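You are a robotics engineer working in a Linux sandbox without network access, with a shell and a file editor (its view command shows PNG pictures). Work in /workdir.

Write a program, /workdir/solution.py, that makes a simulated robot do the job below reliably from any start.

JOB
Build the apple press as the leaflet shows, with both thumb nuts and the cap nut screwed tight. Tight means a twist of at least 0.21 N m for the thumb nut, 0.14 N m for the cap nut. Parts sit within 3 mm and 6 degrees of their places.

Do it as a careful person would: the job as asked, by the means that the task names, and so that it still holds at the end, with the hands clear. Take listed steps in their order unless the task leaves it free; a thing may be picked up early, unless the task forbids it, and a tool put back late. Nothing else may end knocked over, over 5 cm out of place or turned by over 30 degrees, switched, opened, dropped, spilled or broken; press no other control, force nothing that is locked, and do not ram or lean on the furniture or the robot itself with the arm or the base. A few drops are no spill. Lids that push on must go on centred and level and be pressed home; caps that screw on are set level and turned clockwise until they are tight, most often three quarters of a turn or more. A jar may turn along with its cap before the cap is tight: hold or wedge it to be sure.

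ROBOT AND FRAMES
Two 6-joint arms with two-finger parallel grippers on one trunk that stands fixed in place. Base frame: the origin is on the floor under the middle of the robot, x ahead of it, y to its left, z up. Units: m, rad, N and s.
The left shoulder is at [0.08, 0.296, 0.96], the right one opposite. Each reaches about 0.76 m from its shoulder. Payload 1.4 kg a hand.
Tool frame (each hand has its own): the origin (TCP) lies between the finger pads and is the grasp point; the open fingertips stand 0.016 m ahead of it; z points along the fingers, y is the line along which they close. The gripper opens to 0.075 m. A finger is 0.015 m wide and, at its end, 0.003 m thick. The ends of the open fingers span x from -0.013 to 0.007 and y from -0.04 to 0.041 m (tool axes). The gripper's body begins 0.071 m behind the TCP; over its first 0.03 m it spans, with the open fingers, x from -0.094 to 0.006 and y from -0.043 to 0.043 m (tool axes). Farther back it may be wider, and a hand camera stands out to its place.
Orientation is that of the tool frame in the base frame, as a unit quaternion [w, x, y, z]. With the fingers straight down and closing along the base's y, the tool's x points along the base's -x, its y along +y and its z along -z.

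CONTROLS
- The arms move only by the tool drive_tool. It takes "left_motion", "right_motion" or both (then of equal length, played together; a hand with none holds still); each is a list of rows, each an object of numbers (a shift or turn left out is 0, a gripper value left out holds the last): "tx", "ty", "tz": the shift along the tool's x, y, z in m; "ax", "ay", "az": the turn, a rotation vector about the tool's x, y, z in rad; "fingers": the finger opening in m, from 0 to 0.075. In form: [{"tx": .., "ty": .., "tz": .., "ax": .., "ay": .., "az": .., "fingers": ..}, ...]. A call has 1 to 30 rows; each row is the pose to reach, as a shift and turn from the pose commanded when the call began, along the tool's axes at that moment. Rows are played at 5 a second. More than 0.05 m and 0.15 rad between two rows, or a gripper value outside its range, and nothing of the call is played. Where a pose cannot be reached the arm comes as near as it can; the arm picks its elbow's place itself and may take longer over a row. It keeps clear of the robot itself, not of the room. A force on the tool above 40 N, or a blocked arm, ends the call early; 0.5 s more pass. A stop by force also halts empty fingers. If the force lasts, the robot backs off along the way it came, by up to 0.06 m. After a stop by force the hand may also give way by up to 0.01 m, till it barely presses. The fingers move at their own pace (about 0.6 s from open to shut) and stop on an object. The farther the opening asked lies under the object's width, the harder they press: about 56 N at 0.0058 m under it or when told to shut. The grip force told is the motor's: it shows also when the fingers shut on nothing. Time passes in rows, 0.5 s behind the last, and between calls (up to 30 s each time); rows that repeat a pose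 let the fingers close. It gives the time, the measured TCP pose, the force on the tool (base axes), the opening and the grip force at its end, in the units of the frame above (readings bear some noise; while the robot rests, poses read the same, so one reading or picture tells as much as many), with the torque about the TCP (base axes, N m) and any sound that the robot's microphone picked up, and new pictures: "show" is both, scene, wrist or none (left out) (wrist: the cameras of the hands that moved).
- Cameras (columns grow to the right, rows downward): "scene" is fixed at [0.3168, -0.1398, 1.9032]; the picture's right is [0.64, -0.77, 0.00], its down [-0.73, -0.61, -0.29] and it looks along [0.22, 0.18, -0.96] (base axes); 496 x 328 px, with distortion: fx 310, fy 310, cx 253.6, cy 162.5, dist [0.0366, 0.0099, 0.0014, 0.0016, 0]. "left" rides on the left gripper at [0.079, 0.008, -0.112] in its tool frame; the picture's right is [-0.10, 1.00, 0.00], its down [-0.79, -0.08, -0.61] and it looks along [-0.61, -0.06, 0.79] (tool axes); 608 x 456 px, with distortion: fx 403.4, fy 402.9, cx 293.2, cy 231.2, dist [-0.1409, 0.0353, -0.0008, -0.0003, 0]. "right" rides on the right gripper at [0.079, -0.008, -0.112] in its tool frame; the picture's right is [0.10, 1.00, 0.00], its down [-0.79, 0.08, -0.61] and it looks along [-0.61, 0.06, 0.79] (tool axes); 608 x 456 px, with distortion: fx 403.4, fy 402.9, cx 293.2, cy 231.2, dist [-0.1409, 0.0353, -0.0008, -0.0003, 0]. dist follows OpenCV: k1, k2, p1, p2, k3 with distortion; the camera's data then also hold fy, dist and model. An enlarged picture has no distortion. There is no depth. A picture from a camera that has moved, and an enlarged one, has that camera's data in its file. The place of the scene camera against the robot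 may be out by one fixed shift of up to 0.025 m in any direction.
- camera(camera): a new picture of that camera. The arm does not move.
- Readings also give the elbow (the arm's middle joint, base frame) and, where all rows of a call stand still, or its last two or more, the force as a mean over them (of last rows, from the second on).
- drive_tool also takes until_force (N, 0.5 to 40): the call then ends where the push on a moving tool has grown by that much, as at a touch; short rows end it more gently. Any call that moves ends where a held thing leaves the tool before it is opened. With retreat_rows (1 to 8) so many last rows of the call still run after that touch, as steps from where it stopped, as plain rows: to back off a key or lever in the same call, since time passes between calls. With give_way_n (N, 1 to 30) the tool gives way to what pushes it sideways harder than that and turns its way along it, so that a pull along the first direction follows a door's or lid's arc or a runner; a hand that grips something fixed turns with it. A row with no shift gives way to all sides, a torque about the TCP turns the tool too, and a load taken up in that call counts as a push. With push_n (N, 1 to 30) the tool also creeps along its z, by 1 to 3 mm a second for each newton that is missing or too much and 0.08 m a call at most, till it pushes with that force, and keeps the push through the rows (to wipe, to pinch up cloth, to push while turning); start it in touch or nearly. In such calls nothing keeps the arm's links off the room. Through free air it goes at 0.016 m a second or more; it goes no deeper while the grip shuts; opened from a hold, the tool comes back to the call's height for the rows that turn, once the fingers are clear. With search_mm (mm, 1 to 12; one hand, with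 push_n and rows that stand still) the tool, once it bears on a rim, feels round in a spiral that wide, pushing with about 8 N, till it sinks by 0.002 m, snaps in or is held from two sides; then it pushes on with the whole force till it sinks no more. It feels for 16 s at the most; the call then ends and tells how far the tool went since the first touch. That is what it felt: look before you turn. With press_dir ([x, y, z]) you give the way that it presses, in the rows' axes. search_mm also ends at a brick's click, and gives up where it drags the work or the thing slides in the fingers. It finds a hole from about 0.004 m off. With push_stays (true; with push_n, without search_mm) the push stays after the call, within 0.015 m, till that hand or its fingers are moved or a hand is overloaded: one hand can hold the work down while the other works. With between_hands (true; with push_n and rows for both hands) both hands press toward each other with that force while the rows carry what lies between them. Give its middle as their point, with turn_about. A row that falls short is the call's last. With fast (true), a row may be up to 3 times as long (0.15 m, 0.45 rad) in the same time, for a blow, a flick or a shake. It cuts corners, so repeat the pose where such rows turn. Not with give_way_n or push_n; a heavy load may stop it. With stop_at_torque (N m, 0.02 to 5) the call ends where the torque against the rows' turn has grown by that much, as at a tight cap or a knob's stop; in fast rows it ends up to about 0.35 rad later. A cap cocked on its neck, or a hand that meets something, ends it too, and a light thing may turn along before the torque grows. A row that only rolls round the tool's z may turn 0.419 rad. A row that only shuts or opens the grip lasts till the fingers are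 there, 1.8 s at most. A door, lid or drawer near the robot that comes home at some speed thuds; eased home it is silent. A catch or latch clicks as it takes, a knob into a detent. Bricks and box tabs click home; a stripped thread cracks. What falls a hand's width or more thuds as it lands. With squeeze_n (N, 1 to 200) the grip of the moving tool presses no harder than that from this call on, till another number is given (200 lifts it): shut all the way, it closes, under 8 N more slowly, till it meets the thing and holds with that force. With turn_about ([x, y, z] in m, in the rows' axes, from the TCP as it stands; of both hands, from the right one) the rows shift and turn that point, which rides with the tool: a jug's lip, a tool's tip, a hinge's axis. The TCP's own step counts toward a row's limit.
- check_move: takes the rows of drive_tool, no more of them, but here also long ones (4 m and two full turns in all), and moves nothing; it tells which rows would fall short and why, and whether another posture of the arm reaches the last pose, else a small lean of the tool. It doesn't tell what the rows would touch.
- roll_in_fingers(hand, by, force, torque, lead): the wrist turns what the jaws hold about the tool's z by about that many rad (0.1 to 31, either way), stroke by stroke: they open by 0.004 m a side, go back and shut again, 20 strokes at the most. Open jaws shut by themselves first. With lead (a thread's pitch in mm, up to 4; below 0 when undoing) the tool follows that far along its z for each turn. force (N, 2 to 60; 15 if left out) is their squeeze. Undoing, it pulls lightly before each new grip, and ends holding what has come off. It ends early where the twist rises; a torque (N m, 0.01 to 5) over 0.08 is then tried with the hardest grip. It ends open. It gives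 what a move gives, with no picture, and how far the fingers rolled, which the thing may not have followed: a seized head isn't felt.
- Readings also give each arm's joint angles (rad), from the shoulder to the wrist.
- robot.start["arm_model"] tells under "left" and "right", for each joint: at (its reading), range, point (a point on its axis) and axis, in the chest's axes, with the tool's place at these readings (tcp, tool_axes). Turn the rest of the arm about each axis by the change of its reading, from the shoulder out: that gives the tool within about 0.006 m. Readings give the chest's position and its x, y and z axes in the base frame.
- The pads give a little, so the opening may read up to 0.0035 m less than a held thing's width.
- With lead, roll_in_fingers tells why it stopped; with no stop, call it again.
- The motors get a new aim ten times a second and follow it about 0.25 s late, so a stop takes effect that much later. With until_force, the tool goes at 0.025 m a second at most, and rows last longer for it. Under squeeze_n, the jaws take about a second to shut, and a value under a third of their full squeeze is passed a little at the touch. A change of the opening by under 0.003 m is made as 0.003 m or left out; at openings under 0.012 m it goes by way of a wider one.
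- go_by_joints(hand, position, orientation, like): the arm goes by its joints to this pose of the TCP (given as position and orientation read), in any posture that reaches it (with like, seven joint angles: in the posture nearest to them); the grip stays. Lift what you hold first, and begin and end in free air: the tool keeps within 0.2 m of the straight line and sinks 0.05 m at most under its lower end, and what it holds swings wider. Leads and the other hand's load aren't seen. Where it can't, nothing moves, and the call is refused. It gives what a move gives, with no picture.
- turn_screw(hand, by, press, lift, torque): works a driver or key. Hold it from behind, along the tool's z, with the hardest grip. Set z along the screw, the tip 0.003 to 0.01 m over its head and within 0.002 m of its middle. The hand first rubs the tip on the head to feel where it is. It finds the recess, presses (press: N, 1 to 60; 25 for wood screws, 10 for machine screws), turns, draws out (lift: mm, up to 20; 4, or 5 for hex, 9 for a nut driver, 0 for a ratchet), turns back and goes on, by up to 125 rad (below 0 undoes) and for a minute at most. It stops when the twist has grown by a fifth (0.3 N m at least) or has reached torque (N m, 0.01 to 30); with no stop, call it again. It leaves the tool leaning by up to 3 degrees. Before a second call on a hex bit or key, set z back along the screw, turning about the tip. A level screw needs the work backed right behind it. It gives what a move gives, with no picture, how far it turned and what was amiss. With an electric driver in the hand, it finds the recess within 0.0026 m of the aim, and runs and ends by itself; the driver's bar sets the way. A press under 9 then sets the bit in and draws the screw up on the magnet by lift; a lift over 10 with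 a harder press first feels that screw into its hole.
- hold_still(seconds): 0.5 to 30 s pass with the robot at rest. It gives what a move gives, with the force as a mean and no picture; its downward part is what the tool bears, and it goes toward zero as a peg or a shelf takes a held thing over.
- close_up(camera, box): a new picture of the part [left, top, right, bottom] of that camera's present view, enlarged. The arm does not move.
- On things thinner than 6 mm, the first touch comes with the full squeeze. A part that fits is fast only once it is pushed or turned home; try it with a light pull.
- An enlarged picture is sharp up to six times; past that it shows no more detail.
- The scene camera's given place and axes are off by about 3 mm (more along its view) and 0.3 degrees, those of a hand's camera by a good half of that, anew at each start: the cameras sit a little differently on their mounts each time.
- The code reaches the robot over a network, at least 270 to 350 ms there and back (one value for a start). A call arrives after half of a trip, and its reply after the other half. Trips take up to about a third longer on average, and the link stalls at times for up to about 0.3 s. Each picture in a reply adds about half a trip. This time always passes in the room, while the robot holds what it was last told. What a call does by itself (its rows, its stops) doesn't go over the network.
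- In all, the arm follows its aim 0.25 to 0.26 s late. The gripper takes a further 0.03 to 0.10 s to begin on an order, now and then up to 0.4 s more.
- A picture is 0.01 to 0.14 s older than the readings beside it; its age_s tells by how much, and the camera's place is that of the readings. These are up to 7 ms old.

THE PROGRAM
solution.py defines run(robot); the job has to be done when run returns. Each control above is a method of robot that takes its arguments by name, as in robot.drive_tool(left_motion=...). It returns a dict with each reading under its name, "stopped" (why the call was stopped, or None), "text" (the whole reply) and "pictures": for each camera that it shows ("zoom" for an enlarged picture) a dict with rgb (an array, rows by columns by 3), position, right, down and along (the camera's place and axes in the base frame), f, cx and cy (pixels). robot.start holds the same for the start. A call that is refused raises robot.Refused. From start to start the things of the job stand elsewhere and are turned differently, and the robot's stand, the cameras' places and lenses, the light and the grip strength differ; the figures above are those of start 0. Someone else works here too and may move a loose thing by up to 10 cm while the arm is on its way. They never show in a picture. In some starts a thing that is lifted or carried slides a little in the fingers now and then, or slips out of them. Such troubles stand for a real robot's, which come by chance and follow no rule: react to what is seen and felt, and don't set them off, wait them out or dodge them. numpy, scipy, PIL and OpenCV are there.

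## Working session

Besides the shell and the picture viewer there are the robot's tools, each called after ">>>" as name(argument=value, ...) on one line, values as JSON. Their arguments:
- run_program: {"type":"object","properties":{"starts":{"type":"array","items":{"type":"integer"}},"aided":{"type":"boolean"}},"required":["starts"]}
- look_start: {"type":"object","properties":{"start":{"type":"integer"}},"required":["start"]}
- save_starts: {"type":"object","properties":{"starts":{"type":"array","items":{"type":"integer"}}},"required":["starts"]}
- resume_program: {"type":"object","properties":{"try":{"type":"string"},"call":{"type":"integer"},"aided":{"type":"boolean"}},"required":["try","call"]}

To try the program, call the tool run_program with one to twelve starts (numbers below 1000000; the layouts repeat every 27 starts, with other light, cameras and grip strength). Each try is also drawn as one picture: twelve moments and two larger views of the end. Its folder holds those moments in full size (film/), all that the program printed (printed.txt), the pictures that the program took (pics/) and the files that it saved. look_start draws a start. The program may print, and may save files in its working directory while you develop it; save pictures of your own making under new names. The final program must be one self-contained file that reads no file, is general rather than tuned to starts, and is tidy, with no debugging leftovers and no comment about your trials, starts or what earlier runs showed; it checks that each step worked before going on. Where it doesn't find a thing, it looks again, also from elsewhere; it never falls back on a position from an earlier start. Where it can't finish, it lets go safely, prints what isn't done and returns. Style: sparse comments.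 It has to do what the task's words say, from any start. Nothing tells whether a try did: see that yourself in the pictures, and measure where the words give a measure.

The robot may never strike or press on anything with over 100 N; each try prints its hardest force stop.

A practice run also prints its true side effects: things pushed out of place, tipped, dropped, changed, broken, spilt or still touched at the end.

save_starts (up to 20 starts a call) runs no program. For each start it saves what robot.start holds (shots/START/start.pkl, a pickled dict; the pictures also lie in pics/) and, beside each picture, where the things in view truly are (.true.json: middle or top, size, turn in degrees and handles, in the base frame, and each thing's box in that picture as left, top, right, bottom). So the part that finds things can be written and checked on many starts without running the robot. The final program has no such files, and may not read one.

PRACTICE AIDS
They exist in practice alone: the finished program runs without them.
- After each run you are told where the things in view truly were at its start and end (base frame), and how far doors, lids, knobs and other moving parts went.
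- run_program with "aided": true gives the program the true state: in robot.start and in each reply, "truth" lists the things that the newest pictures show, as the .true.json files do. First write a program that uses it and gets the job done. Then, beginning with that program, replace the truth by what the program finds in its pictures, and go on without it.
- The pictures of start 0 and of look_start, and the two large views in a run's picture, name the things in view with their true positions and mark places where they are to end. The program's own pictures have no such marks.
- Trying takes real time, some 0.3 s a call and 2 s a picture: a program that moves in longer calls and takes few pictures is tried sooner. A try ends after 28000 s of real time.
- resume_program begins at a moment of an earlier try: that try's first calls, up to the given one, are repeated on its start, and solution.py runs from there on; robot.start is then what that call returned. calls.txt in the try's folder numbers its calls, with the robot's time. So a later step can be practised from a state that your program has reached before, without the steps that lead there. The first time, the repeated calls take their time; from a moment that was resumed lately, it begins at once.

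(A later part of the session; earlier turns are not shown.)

```bash
cd /workdir; cat src/j_handle.py src/j_screw.py
```

```text
# ---------------------------------------------------------------- handling

BITE = 3.5 * MM


class Moved(Setback):
    def __init__(self, body):
        super().__init__(f'the {body.name} is not where it was')
        self.body = body


class Handler:
    """Picks parts up and sets them in, guided by the cameras."""

    def __init__(self, world, eyes):
        self.world, self.eyes = world, eyes

    def confirm(self, arm, body):
        bodies = [body.parent, body] if body.parent else [body]
        if self.eyes.look(arm.camera, bodies, corners(body), 30)[-1].quality < 0.58:
            raise Moved(body)

    def reach(self, arm, body, grip):
        arm.make_room([body.T @ grip.T, moved(body.T @ grip.T, 0.08 * UP)])
        arm.travel(moved(body.T @ grip.T, STANDOFF * UP), grip.opening)
        self.confirm(arm, body)
        if norm((body.T @ grip.T - arm.T)[:2, 3]) > 2 * MM:
            arm.glide(moved(body.T @ grip.T, 0.7 * STANDOFF * UP), 0.25)
            self.confirm(arm, body)
        goal = body.T @ grip.T
        arm.glide(moved(goal, MM * UP), 0.25)
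        for _ in range(2):
            note('reach miss', ((arm.T - goal)[:3, 3] / MM).round(1), mmdeg(inv(goal) @ arm.T)[3:])  # dev
            if norm((goal - arm.T)[:3, 3]) < 2.5 * MM:
                return
            arm.steer(np.zeros(3), goal[:3, 3])
        if norm((goal - arm.T)[:3, 3]) > 4 * MM:
            arm.glide(moved(arm.T, STANDOFF * UP))
            raise Setback(f'the fingers met something at the {body.name}')

    def close(self, arm, grip):
        reply = arm.grip(0)
        note('closed', round(arm.width / MM, 1), 'of', grip.width / MM, reply[arm.side + '_grasp_force'])  # dev
        return abs(arm.width - grip.width + 1.5 * MM) < 3.5 * MM

    def take(self, arm, body, grip, lift):
        self.reach(arm, body, grip)
        G = flat(*grip.point, grip.heading)
        pads = inv(grip.T) @ G
        askew = log(inv(arm.T @ pads) @ body.T @ G)
        if not self.close(arm, grip):
            arm.grip(grip.opening)
            arm.glide(moved(arm.T, STANDOFF * UP))
            raise Moved(body)
        A = adjoint(G)
        body.put(arm, pads @ exp(askew * [1, 0, 1, 0, 1, grip.round]) @ inv(G),
                 A @ spread((1.5, 0.5), 1.5, (2, 3), 2) @ A.T)
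        arm.held, arm.slide = body, A @ spread((1, 0.1), 1, (0.5, 1.5), 0.5) @ A.T
        arm.glide(moved(arm.T, lift * UP))

    def error(self, task, body, seat):
        """The part's offset from its seat, in the seat's frame."""
        return log(inv(task.frame() @ seat) @ body.T)

    def aim(self, task, body, seat, height):
        return task.frame() @ flat(z=height) @ seat @ inv(body.rel)

    def watch(self, task, body, seat):
        """Measures the part against its seat with both hand cameras; tells whether it was seen."""
        points = np.vstack([corners(body), apply(task.frame() @ seat, level(ngon(0.03, 8), 0))])
        views = [self.eyes.shoot(arm.camera, points, 25) for arm in (task.arm.other, task.arm)]
        for view in views:
            self.eyes.register(view, task.marks)
        seen = [self.world.observe(view, body).good for view in views]
        T, A = body.relative(task.parent)  # dev
        note('  error', mmdeg(inv(seat) @ T), 'sd', np.sqrt(np.diag(A @ self.world.P @ A.T)) / np.r_[[MM] * 3, [DEG] * 3])  # dev
        return any(seen)

    def lower(self, task, body, seat, height, force, speed=0.1):
        arm = task.arm
        path = arm.line(self.aim(task, body, seat, height), speed)
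        path = np.vstack([path, path[-1:]])
        reply = arm.push(path, np.outer(np.linspace(0, 1, len(path) + 1)[1:] ** 2, -force * UP), body.rel[:3, 3])
        note('  lowered to', round(height / MM, 1), force, mmdeg(exp(self.error(task, body, seat))), reply[arm.side + '_contact_force'])  # dev
        return self.error(task, body, seat)[2]

    def arc(self, task, body, seat, height, q=None):
        """Where the shoulder alone would bring the part at a height: its turn, the miss, and the joints' bearing on it."""
        arm, goal = task.arm, inv(task.frame() @ flat(z=height) @ seat)
        q = start = arm.angles if q is None else q

        def miss(q):
            return log(goal @ arm.place(q) @ body.rel)

        for _ in range(2):
            J = np.array([miss(q + 1e-4 * unit) - miss(q) for unit in np.eye(6)]).T / 1e-4
            q = q - SHOULDER * miss(q)[2] / J[2, 1]
        return q - start, miss(q), J - np.outer(J[:, 1], J[2]) / J[2, 1]

    def hover(self, task, body, seat, height):
        task.arm.anchor()
        q = task.arm.solve(self.aim(task, body, seat, height))[0]
        q += self.arc(task, body, seat, task.over(height), q)[0]
        task.arm.follow(task.arm.timed([task.arm.angles, q], 0.3))
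        task.arm.relax()

    def trim(self, task, body, seat, height):
        """Nudges as few joints as will do until the shoulder's arc meets the seat; tells how far it was off."""
        arm, first = task.arm, None
        for count in range(10):
            _, miss, J = self.arc(task, body, seat, height)
            note('  trim', mmdeg(exp(miss)), 'at', round((self.error(task, body, seat)[2] - height) / MM, 1))  # dev
            miss, J = miss / task.leeway, J / task.leeway[:, None]
            first = norm(miss) if first is None else first
            if norm(miss) < 1 + 0.15 * max(count - 4, 0):
                break
            best = np.inf, None
            for pick in product((0, 1), (0,), (0, 1), (0, 1), (0, 1), (0, 1)):
                if any(pick):
                    A = J * pick
                    step = np.linalg.solve(A.T @ A + 30 * np.eye(6), -A.T @ miss) * pick
                    score = norm(miss + A @ step) ** 2 + 0.15 * ((A * SCATTER) ** 2).sum()
                    best = min(best, (score, step), key=lambda choice: choice[0])
            rise = self.arc(task, body, seat, task.over(height), arm.angles + best[1])[0]
            step = best[1] + rise * (abs(rise[1]) > task.over(height) - height)
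            before = arm.angles  # dev
            arm.nudge(step)
            note('    nudge', (step * 1000).round(1), ((arm.angles - before) * 1000).round(1))  # dev
        return first

    def swing(self, task, body, seat, height, force=0.0):
        """Lowers the part by the shoulder alone, the only move that keeps to its path."""
        arm = task.arm
        lead = SHOULDER * arm.give(arm.angles, -force * UP, body.rel[:3, 3])
        arm.nudge(self.arc(task, body, seat, height)[0], lead)
        note('  swung to', round(height / MM, 1), force, mmdeg(exp(self.error(task, body, seat))))  # dev
        return self.error(task, body, seat)[2]

    def line_up(self, task, body, seat, height):
        self.hover(task, body, seat, height)
        body.loosen(task.arm.slide)
        for _ in range(2):
            self.watch(task, body, seat)
            if self.trim(task, body, seat, height) < 3:
                break

    def approach(self, task, body, seat, *later):
        arm, later = task.arm, [self.aim(task, body, seat, task.release), *later]
        arm.make_room(later + [self.aim(task, body, seat, task.entry + 0.05)])
        above = self.aim(task, body, seat, task.entry + 0.02)
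        arm.travel(moved(above, self.way_out(arm, above)))
        mouth = task.frame() @ flat(z=task.entry) @ seat
        rim = level(1.1 * body.shape.corners[body.shape.corners[:, 2] < 1.5 * MM, :2], MM)
        stand_by(arm.other, np.vstack([apply(mouth, rim), apply(mouth, rim + 0.012 * UP), apply(body.T, rim)]),
                 [arm.solve(T)[0] for T in later])
        body.loosen(4 * arm.slide)
        self.watch(task, body, seat)

    def enter(self, task, body, seat, mouth):
        """Brings the part past a height at which it can catch."""
        for _ in range(8):
            self.line_up(task, body, seat, mouth)
            depth = mouth - self.swing(task, body, seat, mouth - 0.008, 0.5)
            if 0.4 * BITE < depth < BITE:
                depth = mouth - self.swing(task, body, seat, mouth - 0.009, 1)
            for mark in task.marks:
                mark.loosen(mark.kind.rattle)
            if depth > BITE:
                return
            self.watch(task, body, seat)  # dev
            self.swing(task, body, seat, task.over(mouth))
        raise Setback(f'the {body.name} does not go in')

    @staticmethod
    def way_out(arm, T):
        """The shortest free, straight way from a pose to where the part has room to be a little off."""
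        least = min(arm.clearance(arm.solve(T)[0]) - 1.5 * MM, 5 * MM)
        ways = [UP] + [np.r_[way, rise] for rise in (0.9, 0.4) for way in ngon(np.sqrt(1 - rise ** 2), 12)]
        best = 0.0, 0 * UP
        for length in np.arange(0, 0.15, 0.01):
            for way in ways[:1 if length == 0 else None]:
                q, room = arm.solve(moved(T, length * way))
                gap = arm.clearance(q, cap=0.013) if room > 0.04 else -1
                if gap > 0.012:
                    return length * way
                if gap < least:
                    ways = [other for other in ways if other is not way]
                elif gap > best[0] + MM:
                    best = gap, length * way
        return best[1]

    def let_go(self, task, body, grip, seat):
        arm = task.arm
        arm.relax()
        arm.held = None
        body.put(task.parent, seat, task.play)
        arm.grip(grip.loose)
        arm.glide(moved(arm.T, (task.entry - task.release + 0.015) * UP), 0.25)

    def fit(self, task):
        body, grip, seat = task.plan()
        note('plan', body.name, f'cost {task.cost:.1f} pitch {grip.pitch / DEG:.0f} width {grip.width / MM}', grip.point)  # dev
        self.take(task.arm, body, grip, task.lift)
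        self.approach(task, body, seat)
        for mouth in task.mouths:
            self.enter(task, body, seat, mouth)
        if task.centred:
            self.line_up(task, body, seat, task.release)
            self.swing(task, body, seat, task.release, task.force)
        else:
            self.lower(task, body, seat, task.release, task.force, 0.2)
        self.let_go(task, body, grip, seat)
        self.watch(task, body, seat)
        return body

    def set_down(self, task):
        body, grip, seat = task.plan()
        note('set down', body.name, f'cost {task.cost:.1f} pitch {grip.pitch / DEG:.0f}', mmdeg(seat))  # dev
        self.take(task.arm, body, grip, task.lift)
        task.arm.travel(self.aim(task, body, seat, 0.02))
        self.lower(task, body, seat, 0, task.force, 0.2)
        self.let_go(task, body, grip, grounded(body.T, seat[2, 3]))
        self.confirm(task.arm, body)

    def haul(self, stand, arm, grip, poses):
        self.reach(arm, stand, grip)
        if self.close(arm, grip):
            shift = arm.T[:3, 3] - (poses[0] @ grip.T)[:3, 3]
            path = arm.timed([arm.solve(moved(T @ grip.T, shift))[0] for T in poses], 0.3)
            path = np.vstack([[arm.angles] * 2, path, path[-1:], path[-1:]])
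            way = (poses[-1] @ grip.T - poses[0] @ grip.T)[:3, 3]
            share = np.interp(np.arange(len(path)), [-1, 2, len(path) - 4, len(path) - 1], [0, 1, 1, 0])
            reply = arm.push(path, np.outer(share, 23 * way / norm(way)), PAD)
            note('hauled', mmdeg(inv(poses[-1] @ grip.T) @ arm.T), reply[arm.side + '_contact_force'])  # dev
            arm.relax()
            stand.put(None, moved(poses[-1], (arm.T - poses[-1] @ grip.T)[:3, 3] * [1, 1, 0]), spread(8, 0.3, 0.05, 5))
        arm.grip(grip.opening)
        arm.glide(moved(arm.T, STANDOFF * UP))
        self.eyes.look(arm.camera, [stand])


# ---------------------------------------------------------------- screwing

FRICTION_TORQUE = 0.2


class Screwing:
    """Puts a nut on its stud and turns it home, stroke by stroke, with a leaning hand."""

    def __init__(self, handler, task):
        self.handler, self.task, self.arm = handler, task, task.arm
        self.nut, self.grip, self.seat = task.plan()
        self.first, self.last = task.stroke(self.grip)
        self.span = self.first - self.last
        note('screw', self.nut.name, f'cost {task.cost:.1f} pitch {self.grip.pitch / DEG:.0f}', self.first / DEG, self.last / DEG)  # dev

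    def twist(self, angle, speed, **options):
        """Turns the hand, as it stands, clockwise round the stud."""
        arm, stud = self.arm, self.task.stud
        path = arm.timed([arm.solve(flat(*stud, -a) @ flat(*-stud) @ arm.T)[0] for a in np.linspace(0, angle, 14)], speed)
        reply = arm.push(path, -2 * UP, PAD, hold=1, fast=speed > 1, **options)
        note('  twist', round(angle / DEG), reply['stopped'], reply[arm.side + '_wrist_torque'])  # dev
        return reply

    def sweep(self, start, end, heights, speed=3.3):
        headings, heights = np.linspace(start, end, 11), np.interp(np.arange(11), [0, 2, 8, 10], heights)
        return self.arm.timed([self.arm.solve(self.task.tool(self.grip, a, z))[0] for a, z in zip(headings, heights)], speed)

    def way_back(self, start, height):
        return self.sweep(start, self.first, height + np.array([0, 4, 4, 0]) * MM)

    def regrip(self, height):
        """Opens the fingers and takes them back to where a stroke begins."""
        arm = self.arm
        arm.grip(self.grip.opening)
        arm.anchor()
        heading = self.first + wrap(yaw_of(arm.T) - yaw_of(self.task.tool(self.grip, self.first, 0)))
        arm.follow(self.way_back(heading, height), hold=1, fast=True)

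    def catch(self):
        """Sets the nut on, gives it one stroke, and tries with a light pull whether the thread has it."""
        handler, task, placing = self.handler, self.task, (self.task, self.nut, self.seat)
        handler.take(self.arm, self.nut, self.grip, task.lift)
        handler.approach(*placing, *(task.tool(self.grip, a, 0) for a in np.linspace(self.first, self.last, 4)))
        for _ in range(6):
            handler.line_up(*placing, task.entry)
            handler.swing(*placing, task.entry - 0.006, 1)
            self.twist(self.span, 1.6)
            if handler.swing(*placing, task.entry + 0.009) < task.entry + 0.003:
                self.arm.held = None
                return
            self.arm.glide(handler.aim(*placing, task.entry + 0.02), 1)
        raise Setback(f'the {self.nut.name} does not catch its thread')

    def gauge(self, height):
        """Measures how far the nut still stands over its seat."""
        self.nut.put(self.task.parent, flat(z=height) @ self.seat, spread(0.4, 2, 0.5, 0.01))
        if not self.handler.watch(self.task, self.nut, self.seat):
            raise Moved(self.nut)
        return self.handler.error(self.task, self.nut, self.seat)[2]

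    def spin(self, height):
        """One quick stroke and back, from open fingers to open fingers."""
        arm = self.arm
        forth, back = self.sweep(self.first, self.last, [height] * 4), self.way_back(self.last, height)
        forth = [arm.command] + arm.commands(arm.angles, forth, arm.leads(forth, -1 * UP, PAD))
        back = forth[-1:] + arm.commands(arm.solve(self.task.tool(self.grip, self.last, height))[0], back)
        reply = arm.send(forth + back, [0] * len(forth) + [self.grip.opening] * len(back), fast=True)
        note('  spin', round(height / MM, 1), ((arm.T - self.task.tool(self.grip, self.first, height))[:3, 3] / MM).round(1), f'real {LOG[-1][3]:.0f}')  # dev
        if reply['stopped']:
            self.regrip(height)

    def run_down(self):
        height, step = self.task.entry - 1.5 * MM, self.task.thread * self.span / (2 * np.pi)
        self.regrip(height)
        height = self.gauge(height)
        for _ in range(6):
            strokes = int(min(height - 1.0 * MM, 5 * MM) / step)
            if strokes < 1:
                return height
            for k in range(strokes):
                self.spin(height - k * step)
            self.arm.forget(0.9)
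            height = self.gauge(height - strokes * step)
        raise Setback(f'the {self.nut.name} does not go down')

    def tighten(self):
        """Turns till the torque stops the hand, then measures the twist in small steps."""
        arm, snug = self.arm, False
        for _ in range(int(5 * np.pi / self.span) + 2):
            if not self.handler.close(arm, self.grip):
                raise Moved(self.nut)
            for _ in range(4 * snug):
                if self.twist(7 * DEG, 0.5)[arm.side + '_wrist_torque'][2] > self.task.torque + FRICTION_TORQUE:
                    return
            reply = self.twist(self.span - 28 * DEG * snug, 2, stop_at_torque=self.task.torque + 0.1)
            snug = bool(reply['stopped']) or reply[arm.side + '_wrist_torque'][2] > FRICTION_TORQUE
            self.regrip(0.5 * MM)
        raise Setback(f'the {self.nut.name} does not get tight')

    def run(self):
        self.catch()
        self.run_down()
        self.tighten()
        self.arm.grip(self.grip.opening)
        self.arm.glide(moved(self.arm.T, 0.03 * UP))
        if self.gauge(0.5 * MM) > 2.5 * MM:
            raise Setback(f'the {self.nut.name} is stuck above its seat')
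```

```bash
cd /workdir; cat src/k_job.py dev/steps.py dev/wrap.py; cat tmp/n.sh tmp/b.sh
```

```text
# ---------------------------------------------------------------- the job

class Job:
    def __init__(self, robot):
        self.robot, self.world = robot, World()
        self.world.floor = TABLE + 0.14
        self.left, self.right = (Arm(self.world, robot, side) for side in ('left', 'right'))
        self.eyes = Eyes(self.world, robot)
        self.finder, self.handler = Finder(self.world, self.eyes), Handler(self.world, self.eyes)
        self.progress = 0

    def every(self, kind):
        return [body for body in self.world.bodies if body.kind is kind]

    def one(self, kind):
        return self.every(kind)[0]

    def find_stand(self):
        scene = self.eyes.scene
        for _ in range(3):
            self.stand = self.finder.discover(self.eyes.shoot(scene), STAND)
            if self.stand:
                return
        raise Setback('the stand is not in sight')

    def calibrate(self, arm):
        target = self.stand.T[:3, 3] + 0.08 * UP
        for distance, steep, swing, roll in ((0.4, 45, 0, 0), (0.33, 55, 25, -25), (0.33, 35, -20, 30)):
            go_and_see(arm, target, distance, steep, arm.sign * swing, arm.sign * roll)
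            self.eyes.look(arm.camera, [self.stand, arm.hand])

    def survey(self, arm, wanted, spots):
        for x, y in spots:
            missing = [kind for kind in dict.fromkeys(wanted) if len(self.every(kind)) < wanted.count(kind)]
            if not missing:
                return
            try:
                go_and_see(arm, np.array([x, y, TABLE]), 0.42, 20 + 70 * (x - 0.42))
            except Setback:
                continue
            view = self.eyes.shoot(arm.camera)
            for body in [self.stand] + self.every(RING):
                self.world.observe(view, body)
            for kind in missing:
                while len(self.every(kind)) < wanted.count(kind) and self.finder.discover(view, kind):
                    pass
        if any(len(self.every(kind)) < wanted.count(kind) for kind in wanted):
            raise Setback('a part is not in sight')

    def look_around(self):
        self.find_stand()
        if self.right.T[1, 3] > -0.2:
            self.right.park()
        self.calibrate(self.left)
        self.survey(self.left, [FULL_RACK, BEAM], [(0.45, 0.26), (0.68, 0.26), (0.56, 0.36), (0.38, 0.2), (0.74, 0.12)])
        self.left.park()
        self.calibrate(self.right)
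        self.survey(self.right, [RING, WHEEL, HOOP, PLATE, NUT, NUT, CAP],
                    [(0.66, -0.32), (0.53, -0.27), (0.41, -0.25), (0.68, -0.46), (0.45, -0.42), (0.45, -0.08),
                     (0.66, -0.18), (0.58, -0.42), (0.35, -0.3)])
        rack, beam = self.one(FULL_RACK), self.one(BEAM)
        rack.kind, rack.shape = RACK, RACK.shape
        for x, y in SLOTS:
            self.finder.add(STAVE, rack, flat(x, y, STAVE.foot), spread(0.9, 0.2, 0.4, 1))
        self.finder.add(REST, None, grounded(beam.T, TABLE), spread(2, 0.3, 0.05, 1))
        self.world.floor = TABLE
        self.edge = min(corners(body)[:, 0].min() for body in self.world.bodies if body is not beam)

    def draw_stand_near(self):
        for _ in range(2):
            plan = plan_haul(self.world, self.stand)
            if plan:
                self.handler.haul(self.stand, *plan)
                note('stand at', mmdeg(self.stand.T), 'wanted', mmdeg(plan[2][-1]))  # dev

    def relocate(self, body):
        """Seeks a part round where it was last seen."""
        last = body.T
        x, y = last[:2, 3]
        arm = self.left if y > 0.1 else self.right
        self.world.bodies.remove(body)
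        for distance, steep, swing in ((0.42, 20 + 70 * (x - 0.42), 0), (0.4, 40, 25), (0.4, 40, -25)):
            go_and_see(arm, np.array([x, y, TABLE]), distance, steep, swing)
            view = self.eyes.shoot(arm.camera)
            self.world.observe(view, self.stand)
            found = self.finder.spot(view, body.kind, (x - 0.14, x + 0.14, y - 0.14, y + 0.14))
            if found:
                self.world.bodies.append(body)
                body.put(None, *found[:2])
                self.world.observe(found[2], body)
                return
        raise Setback(f'the {body.name} is lost')

    def attempt(self, step):
        for _ in range(3):
            try:
                return step()
            except Moved as trouble:
                note(trouble)  # dev
                self.relocate(trouble.body)
        raise Setback('gave up')

    def fit_ring(self):
        self.handler.fit(Task(self.right, self.every(RING), wall_grips(57.15, 19, 20.8), self.stand, eight(39.8), [21.4], 13,
                              marks=[self.stand], leeway=(1.8, 2, 3)))

    def fit_stave(self):
        ring, staves = self.one(RING), self.every(STAVE)
        placed = [stave for stave in staves if stave.parent is ring]
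        pockets = [P @ flat(57.15 * MM) for P in eight(0)]
        pockets = [P for P in pockets if all(norm((P - stave.rel)[:2, 3]) > 0.02 for stave in placed)]
        P = max(pockets, key=lambda P: norm(((ring.T @ P)[:3, 3] - self.left.linkage.foot)[:2]))
        ring.loosen(spread(0.3, 0.05, 0.05, 0.2))
        self.handler.fit(StaveTask(self.left, [stave for stave in staves if stave not in placed], stave_grips(), ring,
                                   [P, P @ flat(yaw=np.pi)], [19.8], force=6, marks=[self.stand, ring]))

    def fit_hoop(self):
        self.handler.fit(Task(self.right, self.every(HOOP), wall_grips(62.75, 25.2, 2.8), self.one(RING), eight(94.5), [15.5], 1,
                              force=8, marks=[self.stand, self.one(RING)] + self.every(STAVE), leeway=(1.3, 1.5, 2)))

    def fit_plate(self):
        seats = [flat(z=61.2 * MM, yaw=k * np.pi / 12) for k in range(24)]
        self.handler.fit(Task(self.right, self.every(PLATE), round_grips(62, 26.3, 9), self.stand, seats, [102], 12,
                              marks=[self.stand, self.one(HOOP)], leeway=(1.3, 2, 8), centred=True))

    def fit_beam(self):
        self.handler.fit(Task(self.left, self.every(BEAM), round_grips(34, 15.8, 9), self.stand, eight(185)[::4], [27],
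                              force=8, lift=45, marks=[self.stand, self.one(HOOP)], leeway=(1, 1.5, 0.5)))

    def loose(self, kind):
        return [body for body in self.every(kind) if not body.parent]

    def fit_nut(self, arm):
        stud = max((flat(x, 0, 203 * MM) for x in (-98.5 * MM, 98.5 * MM)), key=lambda T: arm.sign * (self.stand.T @ T)[1, 3])
        nut = max(self.loose(NUT), key=lambda nut: norm(nut.T[:3, 3] - arm.other.linkage.foot))
        task = ScrewTask(arm, [nut], round_grips(12, 29.5, 9), self.stand, [stud], [9], thread=1.5, torque=0.21,
                         marks=[self.stand, self.one(BEAM)])
        if not task.feasible(9):
            self.hand_over(task, nut)
        Screwing(self.handler, task).run()

    def hand_over(self, task, body):
        """The other arm sets the part down where the task's arm can take it."""
        home, arm = body.rel, task.arm.other
        for x, y in self.free_spots(body):
            body.rel = moved(home, [x, y, 0] - home[:3, 3] * [1, 1, 0])
            seats, fine = [body.rel @ flat(yaw=k * np.pi / 12) for k in range(24)], task.feasible(9)
            body.rel = home
            carry = Task(arm, [body], task.grips[::2], None, seats, [10], force=1, play=spread(2.5, 0.3, 0.05, 0.01))
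            if fine and carry.feasible(9):
                return self.handler.set_down(carry)
        raise Setback(f'no place to hand over the {body.name}')

    def free_spots(self, body):
        """Clear places on the table, the handiest for both arms first."""
        def room(spot):
            P = np.array([[*spot, TABLE + z] for z in (0.01, 0.04, 0.08)])
            return min(other.shape.distance(apply(inv(other.T), P), np.zeros(3), 0.2) for other in self.world.bodies
                       if other is not body) - body.shape.radius

        spots = product(self.edge + body.shape.radius + np.arange(0, 0.1, 0.02), np.arange(-0.24, 0.25, 0.02))
        spots = [(max(norm(spot - arm.linkage.foot[:2]) for arm in self.world.arms) - 4 * min(room(spot), 0.03), spot)
                 for spot in spots if room(spot) > 0.012]
        return [spot for _, spot in sorted(spots)[:12]]

    def fit_wheel(self):
        beam = self.one(BEAM)
        self.handler.fit(Task(self.right, self.every(WHEEL), round_grips(12.5, 32, 5, 4, np.pi / 4), beam, eight(48)[::2],
                              [23.2, 13], force=4, marks=[self.stand, beam], leeway=(0.7, 2, 2.5)))

    def fit_cap(self):
        beam = self.one(BEAM)
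        Screwing(self.handler, ScrewTask(self.right, self.every(CAP), round_grips(12, 26.2, 9), beam, [flat(z=62 * MM)], [9],
                                         thread=1.25, torque=0.14, marks=[self.stand, beam, self.one(WHEEL)])).run()

    def steps(self):
        return ([('look', self.look_around), ('stand', self.draw_stand_near), ('ring', self.fit_ring)]
                + [(f'stave{k + 1}', self.fit_stave) for k in range(8)]
                + [('hoop', self.fit_hoop), ('plate', self.fit_plate), ('beam', self.fit_beam),
                   ('nut1', lambda: self.fit_nut(self.right)), ('nut2', lambda: self.fit_nut(self.left)),
                   ('wheel', self.fit_wheel), ('cap', self.fit_cap)])


def eight(z):
    return [flat(z=z * MM, yaw=k * np.pi / 4) for k in range(8)]


def run(robot):
    if 'arm_model' in robot.start and robot.start.get('time_s', 1) < 0.5:
        job = Job(robot)
    else:
        job = pickle.load(open(RESUME, 'rb'))
        for arm in job.world.arms: arm.__dict__.setdefault('extra', np.zeros((2, 6)))
        job.__dict__.setdefault('edge', 0.37)
        robot.n = int(RESUME.split('ck_')[1][:4])
    for name, step in job.steps()[job.progress:]:
        if name in globals().get('SKIP', ()): continue
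        tell('STEP', name)
        job.attempt(step)
        job.progress += 1
        checkpoint(job, name)
        if name == UNTIL:
            break


# ---- development only
import pickle, time, sys, types, traceback
np.set_printoptions(precision=3, suppress=True, linewidth=170)
_m = types.ModuleType('sol'); _m.__dict__.update(globals()); sys.modules['sol'] = _m
LOG = []
class Recorder:
    def __init__(self, robot):
        self.__dict__.update(robot=robot, start=robot.start, Refused=robot.Refused, n=0, t=0, truth={})
        LOG.append(('start', {}, self.pack(robot.start), 0))
    def pack(self, r):
        return {k: (v if k != 'pictures' else {c: {a: (b if a != 'rgb' else cv2.imencode('.png', b, [16, 1])[1]) for a, b in p.items()} for c, p in v.items()}) for k, v in r.items()}
    def __getattr__(self, name):
        def call(**kw):
            t = time.time()
            try: r = getattr(self.robot, name)(**kw)
            except self.Refused as e:
                self.n += 1; LOG.append((name, kw, {'refused': str(e)}, 0)); print('REFUSED', name, e); raise
            self.n += 1; self.t = r.get('time_s', self.t)
            LOG.append((name, kw, self.pack(r), time.time() - t))
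            extra = [l for l in r['text'].split('\n') if not l.startswith(('left_', 'right_', 'time_s', 'chest', 'truth', 'left joints', 'right joints', 'stops so far'))] if name not in ('camera', 'close_up') else []
            if r.get('stopped') or extra: note(f'  {name}:', r.get('stopped'), '|'.join(extra)[:300])
            return r
        return call
    def __reduce__(self): return (_same_robot, ())
def _same_robot(): return _m.ROBOT
_m._same_robot = _same_robot; _m.Recorder = Recorder
NOTES = sys.stdout if 'Fake' in sys.modules['__main__'].__dict__ or 'glob' in sys.modules['__main__'].__dict__ else open('notes.txt', 'w')
def note(*a): print(f'[{_m.ROBOT.n}] {_m.ROBOT.t:.0f}s', *a, flush=True, file=sys.stdout if NOTES.name != 'notes.txt' else NOTES)
def tell(*a): note(*a); print(f'[{_m.ROBOT.n}] {_m.ROBOT.t:.0f}s', *a, flush=True)
def mmdeg(T): return np.round(log(T) / np.r_[[MM] * 3, [DEG] * 3], 1).tolist()
def checkpoint(obj, name):
    pickle.dump(obj, open(f'ck_{_m.ROBOT.n:04d}_{name}.pkl', 'wb'))
_NAMED = {k: v for k, v in globals().items() if isinstance(v, Kind)}
def _named(k): return _NAMED[k]
def _shape(k): return hand(k * MM) if isinstance(k, int) else _NAMED[k].shape
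_m._named, _m._shape = _named, _shape
Kind.__reduce__ = lambda self: (_named, ([k for k, v in _NAMED.items() if v is self][0],))
Shape.__reduce__ = lambda self: (_shape, (([k for k, v in _NAMED.items() if v.shape is self] + [k for k, v in HANDS.items() if v is self])[0],))
MOVES = []
_follow = Arm.follow
def follow(self, path, *a, **k):
    q0 = self.angles.copy(); r = _follow(self, path, *a, **k)
    MOVES.append(dict(n=_m.ROBOT.n, side=self.side, q0=q0, path=np.array(path), cmd=self.command.copy(), q=self.q.copy(), ang=self.angles, drive=self.drive.copy(), fr=self.friction.copy(), bias=self.bias.copy(), held=self.held and self.held.name, free=k.get('lead') is None, miss=log(inv(self.place(path[-1])) @ self.T), dp=self.T[:3, 3] - self.place(path[-1])[:3, 3]))
    return r
Arm.follow = follow
_observe = World.observe
HOOK = None; SEEN = []
def observe(self, view, body, *a, **k):
    t = time.process_time(); m = _observe(self, view, body, *a, **k)
    if m.count >= 12: note(f'  see {view.camera.name} f{view.f[0]:.0f} {body.name}: n={m.count} q={m.quality:.2f} s={m.surprise:.1f}', 'ok' if m.good else 'BAD', mmdeg(inv(m.prior) @ m.T), f'{time.process_time() - t:.2f}s')
    a = view.camera.parent
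    SEEN.append(dict(n=_m.ROBOT.n, cam=view.camera.name, body=body.name, id=body.states.start, good=m.good, q=m.quality, s=m.surprise, count=m.count, T=m.T, prior=m.prior, S=m.S, info=m.information,
                     camT=view.camera.T.copy(), all=[(b.kind, b.T.copy(), b is body) for b in self.bodies], hands=[(x.hand.shape, x.T.copy()) for x in self.arms],
                     joints=a and a.q.copy(), play=a and a.play.copy(), drive=a and a.drive.copy(), held=a and a.held and a.held.name))
    if HOOK: HOOK(self, view, body, m)
    return m
World.observe = observe
_run = run
def run(robot):
    _m.ROBOT = Recorder(robot)
    try:
        _run(_m.ROBOT)
    finally:
        if type(robot).__name__ != 'Fake': pickle.dump((LOG, MOVES), open('log.pkl', 'wb')); pickle.dump(SEEN, open('seen.pkl', 'wb'))
#!/bin/bash
# n.sh RUN FROM [TO]
awk -v a=$2 -v b=${3:-99999} '{n=substr($1,2,length($1)-2)+0; if (n>=a && n<=b) print}' /workdir/runs/$1*/notes.txt | grep -v 'proposal\|None stops so far' | sed 's/ [0-9.]*s$//; s/, / /g; s/  */ /g' | cut -c1-170
#!/bin/bash
# brief notes: no good observations
/workdir/tmp/n.sh "$@" | grep -v ' ok \[' | sed 's/ sd \[.*//; s/np.float64//g'
```

```bash
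cd /workdir; ls runs/033_start3 runs/033_start3/pics | head -80; tmp/n.sh 033 432 | grep -v 'spin\|nudge\|trim' | head -150; cat tmp/ov.py
```

```text
runs/033_start3:
calls.txt
ck_0467_wheel.pkl
film
film.png
log.pkl
notes.txt
pics
printed.txt
seen.pkl
solution.py

runs/033_start3/pics:
488_left.json
488_left.png
490_zoom.json
490_zoom.png
492_zoom.json
492_zoom.png
499_zoom.json
499_zoom.png
500_zoom.json
500_zoom.png
503_zoom.json
503_zoom.png
504_zoom.json
504_zoom.png
509_zoom.json
509_zoom.png
510_zoom.json
510_zoom.png
514_zoom.json
514_zoom.png
515_zoom.json
515_zoom.png
523_zoom.json
523_zoom.png
524_zoom.json
524_zoom.png
526_zoom.json
526_zoom.png
534_zoom.json
534_zoom.png
535_zoom.json
535_zoom.png
538_zoom.json
538_zoom.png
539_zoom.json
539_zoom.png
541_zoom.json
541_zoom.png
542_zoom.json
542_zoom.png
551_zoom.json
551_zoom.png
552_zoom.json
552_zoom.png
579_zoom.json
579_zoom.png
580_zoom.json
580_zoom.png
598_zoom.json
598_zoom.png
599_zoom.json
599_zoom.png
625_zoom.json
625_zoom.png
626_zoom.json
626_zoom.png
631_zoom.json
631_zoom.png
632_zoom.json
632_zoom.png
639_zoom.json
639_zoom.png
640_zoom.json
640_zoom.png
646_zoom.json
646_zoom.png
647_zoom.json
[432] 0s STEP wheel
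[432] 0s plan wheel cost 1.1 pitch 40 width 32.0 [0. 0. 0.013]
[434] 801s see right f640 wheel: n=754 q=0.64 s=2.4 ok [-1.2 2.3 -1.2 0.1 0.2 0.2]
[436] 804s see right f629 wheel: n=401 q=0.67 s=1.0 ok [-0.2 -0.0 0.1 -0.0 -0.0 -0.0]
[437] 807s reach miss [0.7 1.6 1. ] [-0.4 -0.3 -0.0]
[438] 808s closed 30.7 of 32.0 56.0
[441] 820s stand by -0.58 [np.float64(0.2) np.float64(0.2) -inf -inf]
[444] 825s see left f1404 stand: n=54 q=0.83 s=1.6 ok [-1.9 -0.3 -1.6 -0.1 0.1 0.1]
[444] 825s see left f1404 beam: n=395 q=0.71 s=2.3 ok [0.4 0.3 0.3 -0.2 0.0 -0.0]
[444] 825s see right f620 stand: n=37 q=0.82 s=2.1 ok [1.9 -0.3 -1.7 -0.1 -0.2 -0.0]
[444] 825s see right f620 beam: n=320 q=0.66 s=9.6 BAD [-1.6 1.5 1.1 0.4 0.2 -0.0]
[444] 825s see right f620 stand: n=39 q=0.80 s=1.3 ok [1.2 -0.2 -1.0 -0.0 -0.1 0.0]
[444] 825s see right f620 beam: n=321 q=0.66 s=8.2 BAD [-2.9 2.5 0.1 0.1 -0.0 0.2]
[444] 825s see left f1404 wheel: n=532 q=0.71 s=1.4 ok [-0.8 -0.1 -3.5 0.1 0.7 0.2]
[444] 825s see right f620 wheel: n=339 q=0.68 s=4.9 ok [0.2 0.2 2.9 -0.2 -0.3 -0.4]
[444] 825s error [6.2 1.2 40.7 -0.2 0.6 -1.0] sd [0.735 1.883 0.288 0.157 0.108 1.178]
[448] 830s see left f1426 stand: n=54 q=0.82 s=2.0 ok [-2.1 0.4 -0.2 0.0 0.0 0.4]
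[448] 830s see left f1426 beam: n=405 q=0.71 s=7.0 BAD [-0.4 1.8 0.3 -0.1 -0.0 -1.0]
[448] 830s see left f1426 stand: n=56 q=0.82 s=0.9 ok [-2.7 -0.3 -0.2 0.0 0.0 -0.2]
[448] 830s see left f1426 beam: n=400 q=0.72 s=2.1 ok [1.7 2.6 -0.4 -0.2 0.0 -1.0]
[448] 830s see right f619 stand: n=39 q=0.80 s=2.7 ok [-1.3 -2.4 0.4 0.1 -0.0 0.2]
[448] 830s see right f619 beam: n=310 q=0.74 s=2.2 ok [-1.3 0.7 1.3 0.2 0.1 0.1]
[448] 830s see left f1426 wheel: n=529 q=0.69 s=0.8 ok [-0.1 -0.4 -0.6 0.0 -0.1 -0.0]
[448] 830s see right f619 wheel: n=342 q=0.68 s=1.8 ok [-0.3 0.4 0.5 -0.0 -0.1 0.0]
[448] 830s error [-3.6 1.0 37.7 -1.5 -0.9 0.7] sd [0.12 0.135 0.109 0.124 0.092 0.25 ]
[453] 837s see left f1401 stand: n=57 q=0.83 s=2.3 ok [0.5 -0.4 0.2 -0.0 -0.1 -0.1]
[453] 837s see left f1401 beam: n=413 q=0.70 s=3.3 ok [0.5 0.1 0.3 -0.0 -0.0 -0.0]
[453] 837s see right f616 stand: n=38 q=0.77 s=0.9 ok [-0.0 -0.2 0.1 0.0 0.0 0.0]
[453] 837s see right f616 beam: n=315 q=0.77 s=2.2 ok [-0.3 0.1 0.3 0.1 0.0 0.0]
[453] 837s see left f1401 wheel: n=519 q=0.68 s=1.1 ok [-0.2 -0.0 0.0 0.0 0.0 -0.0]
[453] 837s see right f616 wheel: n=341 q=0.68 s=0.5 ok [-0.0 0.0 0.0 -0.0 -0.0 0.0]
[453] 837s error [-0.9 1.2 41.9 -1.4 -2.0 0.3] sd [0.099 0.112 0.096 0.098 0.068 0.191]
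[454] 840s swung to 15.2 0.5 [-0.2 -0.6 9.6 1.7 -0.2 0.2]
[458] 843s see left f1503 stand: n=55 q=0.83 s=1.2 ok [-0.3 0.1 -0.1 0.0 0.0 0.0]
[458] 843s see left f1503 beam: n=390 q=0.72 s=1.1 ok [-0.1 0.1 0.0 -0.1 -0.0 0.1]
[458] 843s see right f616 stand: n=29 q=0.84 s=1.5 ok [1.5 0.6 -0.2 -0.0 -0.0 -0.1]
[458] 843s see right f616 beam: n=330 q=0.73 s=1.0 ok [-0.2 0.1 -0.1 0.1 -0.0 0.0]
[458] 843s see left f1503 wheel: n=544 q=0.69 s=0.9 ok [0.1 -0.2 0.0 -0.0 0.1 0.5]
[458] 843s see right f616 wheel: n=340 q=0.69 s=1.4 ok [0.0 0.0 -0.1 -0.0 -0.2 -0.1]
[458] 843s error [1.3 0.5 22.9 -1.1 -0.6 0.2] sd [0.111 0.121 0.089 0.123 0.096 0.251]
[461] 850s swung to 5.0 0.5 [0.3 -0.1 3.3 0.6 0.8 0.0]
[462] 853s lowered to 0.0 4 [0.6 1.8 0.9 0.0 -0.4 0.2] [8.0 5.5 6.4]
[467] 858s see left f1501 stand: n=40 q=0.84 s=0.5 ok [-0.1 0.1 0.1 0.0 0.0 0.0]
[467] 858s see left f1501 beam: n=369 q=0.69 s=2.8 ok [-0.5 -0.3 -0.5 -0.1 0.1 -0.1]
[467] 858s see right f663 beam: n=187 q=0.68 s=1.4 ok [-0.9 -1.1 -0.1 -0.0 -0.0 0.2]
[467] 858s see left f1501 wheel: n=661 q=0.67 s=4.5 ok [-0.7 0.3 1.7 -0.2 0.1 4.0]
[467] 858s see right f663 wheel: n=748 q=0.63 s=1.5 ok [0.3 0.3 0.4 -0.1 -0.1 0.3]
[467] 858s error [-0.3 0.5 1.9 -0.2 -0.0 4.3] sd [0.09 0.084 0.074 0.118 0.096 0.182]
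[467] 858s STEP cap
[467] 858s screw cap nut cost 8.0 pitch 40 65.08345044146604 5.083450441466046
[469] 866s see right f1300 cap nut: n=375 q=0.65 s=0.9 ok [-0.8 0.5 -0.6 0.0 0.1 0.1]
[470] 869s reach miss [0.8 1.6 1.9] [0.0 -0.0 0.2]
[471] 871s reach miss [-0. 1.1 -0.9] [0.1 -0.2 0.2]
[472] 872s closed 25.5 of 26.2 57.5
[474] 879s stand by 1.18 [np.float64(1.41) np.float64(1.18) -inf -inf]
[477] 882s see left f1603 stand: n=24 q=0.76 s=1.5 ok [-2.2 -0.8 -1.6 -0.1 0.1 0.1]
[477] 882s see left f1603 beam: n=139 q=0.73 s=3.5 ok [1.2 1.2 0.0 0.0 0.1 -0.0]
[477] 882s see left f1603 wheel: n=711 q=0.63 s=1.1 ok [-0.0 -0.1 -0.1 0.1 0.1 0.1]
[477] 882s see right f755 stand: n=18 q=0.70 s=0.6 ok [-0.2 0.7 0.5 0.1 0.0 0.0]
[477] 882s see right f755 beam: n=196 q=0.72 s=1.7 ok [-0.4 0.1 1.4 0.1 0.1 0.0]
[477] 882s see right f755 wheel: n=401 q=0.55 s=1.0 ok [0.1 -0.1 -0.2 0.0 -0.0 0.0]
[477] 882s see left f1603 cap nut: n=99 q=0.75 s=0.5 ok [-0.1 -0.2 -0.8 -0.7 -0.3 0.0]
[477] 882s see right f755 cap nut: n=174 q=0.78 s=2.3 ok [-0.3 0.2 0.4 0.5 0.2 -0.1]
[477] 882s error [-0.9 1.9 25.4 0.0 0.5 0.0] sd [0.104 0.115 0.091 0.245 0.268 2.232]
[481] 888s see left f1677 stand: n=19 q=0.82 s=1.5 ok [-0.3 0.1 -0.1 -0.0 -0.0 0.0]
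[481] 888s see left f1677 beam: n=148 q=0.72 s=2.1 ok [0.3 0.4 0.1 -0.0 -0.0 0.0]
[481] 888s see left f1677 wheel: n=730 q=0.60 s=0.8 ok [0.0 -0.0 -0.0 0.0 0.0 0.0]
[481] 888s see right f820 stand: n=17 q=0.42 s=1.7 BAD [0.6 -1.7 -1.0 -0.2 -0.1 0.0]
[481] 888s see right f820 beam: n=234 q=0.58 s=3.2 ok [-1.8 0.2 2.4 0.3 0.2 0.2]
[481] 888s see right f820 wheel: n=402 q=0.49 s=0.9 BAD [0.1 -0.1 -0.2 0.0 -0.0 -0.0]
[481] 888s see right f820 stand: n=14 q=0.44 s=1.5 BAD [4.1 -0.9 0.2 0.1 -0.0 0.5]
[481] 888s see right f820 beam: n=205 q=0.63 s=2.0 ok [-2.0 0.4 1.9 0.3 0.1 0.2]
[481] 888s see right f820 wheel: n=401 q=0.52 s=1.0 ok [0.1 0.0 0.0 -0.0 -0.0 -0.0]
[481] 888s see left f1677 cap nut: n=102 q=0.76 s=0.4 ok [0.2 0.2 -0.2 -0.0 0.4 0.1]
[481] 888s see right f820 cap nut: n=188 q=0.77 s=0.7 ok [0.0 -0.0 0.2 0.1 -0.1 -0.0]
[481] 888s error [-3.9 0.1 20.8 -0.2 -0.7 0.0] sd [0.554 0.193 0.224 0.232 0.26 2.182]
[484] 891s see left f1647 stand: n=19 q=0.84 s=1.4 ok [0.7 -0.3 -0.1 -0.0 -0.0 -0.1]
[484] 891s see left f1647 beam: n=148 q=0.72 s=2.6 ok [1.1 0.7 -0.3 -0.1 0.0 -0.0]
[484] 891s see left f1647 wheel: n=731 q=0.62 s=0.9 ok [0.1 -0.0 0.0 0.0 0.0 0.0]
[484] 891s see right f805 stand: n=21 q=0.75 s=2.7 ok [0.1 -1.1 -0.3 -0.2 0.0 0.0]
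[484] 891s see right f805 beam: n=198 q=0.70 s=4.5 ok [0.4 -0.3 -0.6 -0.0 -0.1 0.0]
[484] 891s see right f805 wheel: n=767 q=0.46 s=1.5 BAD [0.1 -0.0 -0.2 0.0 -0.0 0.0]
[484] 891s see right f805 stand: n=19 q=0.76 s=1.0 ok [0.8 0.3 0.7 0.2 0.0 0.3]
[484] 891s see right f805 beam: n=162 q=0.71 s=1.4 ok [-1.8 -0.1 0.5 0.0 0.1 -0.2]
[484] 891s see right f805 wheel: n=761 q=0.52 s=1.9 ok [0.1 -0.1 -0.4 0.0 -0.0 -0.0]
[484] 891s see left f1647 cap nut: n=96 q=0.73 s=0.6 ok [-0.1 -0.5 0.1 -0.0 -0.1 -0.8]
[484] 891s see right f805 cap nut: n=184 q=0.79 s=0.5 ok [-0.0 0.0 0.0 0.1 -0.1 -0.1]
[484] 891s error [-0.4 0.9 25.4 -0.5 -1.9 0.3] sd [0.371 0.148 0.192 0.173 0.194 2.143]
[488] 900s swung to 3.0 1 [0.3 0.4 9.1 0.1 -0.3 0.2]
[489] 903s twist 60 None [0.04 0.05 0.1]
[490] 905s swung to 18.0 0.0 [-1.4 -0.1 9.8 -0.2 0.0 -59.3]
[494] 909s see left f1756 stand: n=18 q=0.84 s=1.1 ok [-0.3 -0.1 -0.0 -0.0 -0.0 0.1]
[494] 909s see left f1756 beam: n=164 q=0.58 s=1.3 ok [0.3 0.1 -0.1 -0.0 0.0 -0.0]
[494] 909s see left f1756 wheel: n=711 q=0.57 s=1.1 ok [-0.0 -0.1 -0.0 0.1 -0.0 -0.0]
[494] 909s see right f1042 stand: n=36 q=0.74 s=1.3 ok [0.3 1.0 1.1 0.1 0.1 -0.1]
[494] 909s see right f1042 beam: n=212 q=0.71 s=2.2 ok [-0.7 -0.2 -0.1 0.0 0.0 -0.1]
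[494] 909s see right f1042 wheel: n=366 q=0.46 s=1.6 BAD [0.3 -0.2 -0.4 0.0 -0.1 0.0]
[494] 909s see right f1042 stand: n=48 q=0.40 s=3.2 BAD [0.2 -7.9 -0.2 -0.0 -0.0 3.1]
[494] 909s see right f1042 beam: n=215 q=0.69 s=0.7 ok [-0.5 0.1 0.5 0.1 0.1 -0.1]
[494] 909s see right f1042 wheel: n=372 q=0.43 s=0.9 BAD [-0.3 0.1 0.2 0.0 0.0 -0.0]
[494] 909s see left f1756 cap nut: n=83 q=0.70 s=0.8 ok [-0.1 -0.3 1.5 -0.0 0.1 -0.0]
[494] 909s see right f1042 cap nut: n=320 q=0.79 s=0.4 ok [-0.1 -0.0 0.2 -0.0 -0.1 -0.0]
[494] 909s error [0.0 -0.0 9.0 -0.0 0.1 0.0] sd [0.351 0.16 0.228 0.222 0.248 0.01 ]
[494] 909s truth [('press beam' [0.513 0.012 0.943] -89.0 0 [0.89 0.997]) ('hand wheel' [0.512 0.012 0.982] 0.0 0 [0.975 0.989])]
[520] 1010s see left f1753 stand: n=21 q=0.83 s=2.8 ok [-0.3 1.0 0.3 0.0 -0.1 0.1]
[520] 1010s see left f1753 beam: n=186 q=0.53 s=5.9 ok [-1.1 0.5 0.3 0.0 -0.0 -0.1]
[520] 1010s see left f1753 wheel: n=687 q=0.58 s=2.1 ok [-0.1 -0.4 -0.2 0.1 0.0 -0.0]
[520] 1010s see right f1094 stand: n=38 q=0.72 s=2.3 ok [1.4 2.3 1.4 0.2 0.1 -0.2]
[520] 1010s see right f1094 beam: n=209 q=0.64 s=3.2 ok [-0.3 0.4 0.3 0.1 0.1 -0.1]
[520] 1010s see right f1094 wheel: n=349 q=0.41 s=1.3 BAD [0.2 -0.1 -0.3 -0.0 -0.0 0.0]
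[520] 1010s see right f1094 stand: n=36 q=0.77 s=2.6 ok [3.8 1.4 2.1 0.2 0.2 0.1]
[520] 1010s see right f1094 beam: n=199 q=0.61 s=3.5 ok [-2.6 0.4 -0.5 0.0 -0.0 -0.4]
[520] 1010s see right f1094 wheel: n=350 q=0.44 s=2.2 BAD [-0.4 0.1 -0.3 -0.0 -0.1 -0.0]
[520] 1010s see left f1753 cap nut: n=76 q=0.72 s=1.6 ok [1.7 0.9 0.5 0.0 0.1 0.1]
[520] 1010s see right f1094 cap nut: n=340 q=0.80 s=0.7 ok [0.2 0.1 -0.2 0.1 -0.1 0.0]
[520] 1010s error [0.2 0.1 4.4 0.1 -0.0 -0.0] sd [0.351 0.17 0.223 0.222 0.243 0.01 ]
[520] 1010s truth [('press beam' [0.513 0.013 0.943] -89.0 0 [0.89 0.997]) ('hand wheel' [0.513 0.013 0.982] 1.0 0 [0.975 0.989])]
[538] 1078s see left f1750 stand: n=18 q=0.80 s=1.5 ok [-0.4 -0.6 -0.3 -0.0 0.0 -0.0]
[538] 1078s see left f1750 beam: n=192 q=0.59 s=1.2 ok [-0.0 -0.2 -0.1 -0.0 0.0 -0.0]
[538] 1078s see left f1750 wheel: n=674 q=0.48 s=1.7 BAD [0.0 -0.1 0.0 0.1 -0.0 -0.0]
[538] 1078s see left f1750 stand: n=17 q=0.75 s=1.1 ok [-2.4 -0.4 -1.3 -0.1 0.0 0.2]
[538] 1078s see left f1750 beam: n=186 q=0.60 s=0.9 ok [0.9 1.0 -0.5 -0.0 0.0 -0.1]
[538] 1078s see left f1750 wheel: n=668 q=0.48 s=1.9 BAD [0.0 -0.2 -0.0 0.1 -0.0 -0.1]
[538] 1078s see right f1096 stand: n=31 q=0.75 s=2.3 ok [3.7 -1.1 -0.8 -0.1 -0.1 -0.3]
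[538] 1078s see right f1096 beam: n=201 q=0.46 s=2.4 BAD [-1.6 1.2 -0.3 0.0 -0.0 0.3]
[538] 1078s see right f1096 wheel: n=321 q=0.45 s=4.0 BAD [1.0 -1.9 -0.6 0.1 0.0 0.6]
[538] 1078s see right f1096 stand: n=35 q=0.74 s=2.2 ok [5.0 0.5 1.3 0.2 0.2 0.1]
[538] 1078s see right f1096 beam: n=195 q=0.43 s=1.8 BAD [-1.6 2.0 -0.3 -0.0 -0.0 0.9]
[538] 1078s see right f1096 wheel: n=304 q=0.47 s=0.9 BAD [-0.6 -0.8 -0.0 0.0 -0.1 0.5]
[538] 1078s see left f1750 cap nut: n=12 q=0.85 s=2.9 ok [-0.2 -1.9 5.0 -0.1 0.6 0.7]
[538] 1078s see right f1096 cap nut: n=353 q=0.43 s=1.5 BAD [0.1 2.1 -0.3 -0.1 -0.1 -1.1]
[538] 1078s error [-0.0 -0.1 6.0 -0.1 0.6 -0.0] sd [0.392 0.399 0.861 0.498 0.414 0.01 ]
[538] 1078s truth [('press beam' [0.513 0.012 0.943] -90.0 0 [0.89 0.997]) ('hand wheel' [0.514 0.012 0.982] 3.0 0 [0.975 0.989])]
[563] 1175s see left f1751 stand: n=21 q=0.55 s=4.0 ok [-3.2 -1.6 -0.6 0.1 0.2 -0.3]
[563] 1175s see left f1751 beam: n=180 q=0.57 s=5.2 ok [0.4 1.9 0.6 -0.0 0.0 -0.7]
[563] 1175s see left f1751 wheel: n=679 q=0.34 s=0.7 BAD [0.2 0.1 0.1 -0.0 0.0 -0.0]
[563] 1175s see left f1751 stand: n=25 q=0.78 s=2.6 ok [-8.0 -0.6 -1.0 -0.1 -0.0 -0.0]
[563] 1175s see left f1751 beam: n=186 q=0.71 s=2.3 ok [2.3 0.6 -1.1 -0.2 0.1 1.2]
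[563] 1175s see left f1751 wheel: n=671 q=0.59 s=1.3 ok [0.0 -0.2 -0.1 0.1 0.0 -0.0]
[563] 1175s see right f1074 stand: n=37 q=0.65 s=2.1 ok [0.8 2.6 1.8 0.3 0.2 -0.2]
[563] 1175s see right f1074 beam: n=190 q=0.55 s=1.3 ok [0.2 -0.2 0.0 0.0 0.0 -0.2]
[563] 1175s see right f1074 wheel: n=347 q=0.41 s=0.7 BAD [0.1 -0.1 -0.2 0.0 -0.0 0.0]
[563] 1175s see right f1074 stand: n=35 q=0.68 s=1.9 ok [1.5 1.5 1.8 0.2 0.2 -0.0]
[563] 1175s see right f1074 beam: n=179 q=0.60 s=2.2 ok [-2.4 -1.9 -0.8 -0.0 -0.1 -1.5]
[563] 1175s see right f1074 wheel: n=351 q=0.40 s=1.3 BAD [1.0 -0.5 -0.5 0.1 0.0 0.1]
[563] 1175s see left f1751 cap nut: n=79 q=0.65 s=1.0 ok [0.4 0.1 1.3 -0.3 0.1 0.0]
[563] 1175s see right f1074 cap nut: n=265 q=0.69 s=2.1 ok [0.5 0.6 -1.0 0.4 0.1 0.0]
[563] 1175s error [-0.2 0.3 1.9 -0.1 0.1 -0.0] sd [0.351 0.181 0.237 0.241 0.249 0.01 ]
[563] 1175s truth [('press beam' [0.513 0.011 0.943] -89.0 0 [0.89 0.997]) ('hand wheel' [0.513 0.011 0.982] 0.0 0 [0.975 0.989])]
[569] 1194s see left f1750 stand: n=19 q=0.85 s=3.8 ok [-0.9 1.3 0.1 0.0 -0.0 0.3]
# ov.py RUN calls cols scale [names] : pictures with the fitted edges of the last observation of each body
import sys
exec(open('/workdir/dev/off.py').read())
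d = rundir(sys.argv[1]); L, M = pickle.load(open(d + '/log.pkl', 'rb')); S = pickle.load(open(d + '/seen.pkl', 'rb'))
calls = [int(c) for c in sys.argv[2].split(',')]; cols = int(sys.argv[3]); sc = float(sys.argv[4]); names = sys.argv[5].split(',') if len(sys.argv) > 5 else None
first = min(s['n'] for s in S); base = 0
if 'arm_model' not in L[0][2] or len(L) - 1 < max(s['n'] for s in S): base = int(open(d + '/notes.txt').read().split(']')[0][1:])
I = []
for c in calls:
    p = list(unpack(L[c - base][2])['pictures'].values())[0]; v = View(p, None); im = canvas(v, sc)
    for s in S:
        if s['n'] == c and (names is None or s['body'] in names) and s['count'] >= 12 and 'hand' not in s['body']:
            v.T = s['camT']; v.hand = s['hands']; kind = [k for k, T, me in s['all'] if me][0]
            overlay(v, kind.shape, s['T'], sc, [(k.shape, T) for k, T, me in s['all'] if not me], im, (0, 255, 0) if s['good'] else (0, 0, 255))
    if S and [s for s in S if s['n'] == c and s['cam'] != 'scene'] or True: im = np.ascontiguousarray(im[::-1, ::-1])
    cv2.putText(im, str(c), (5, 20), 0, 0.7, (255, 255, 0), 2); I.append(im)
sheet(I, cols)
```

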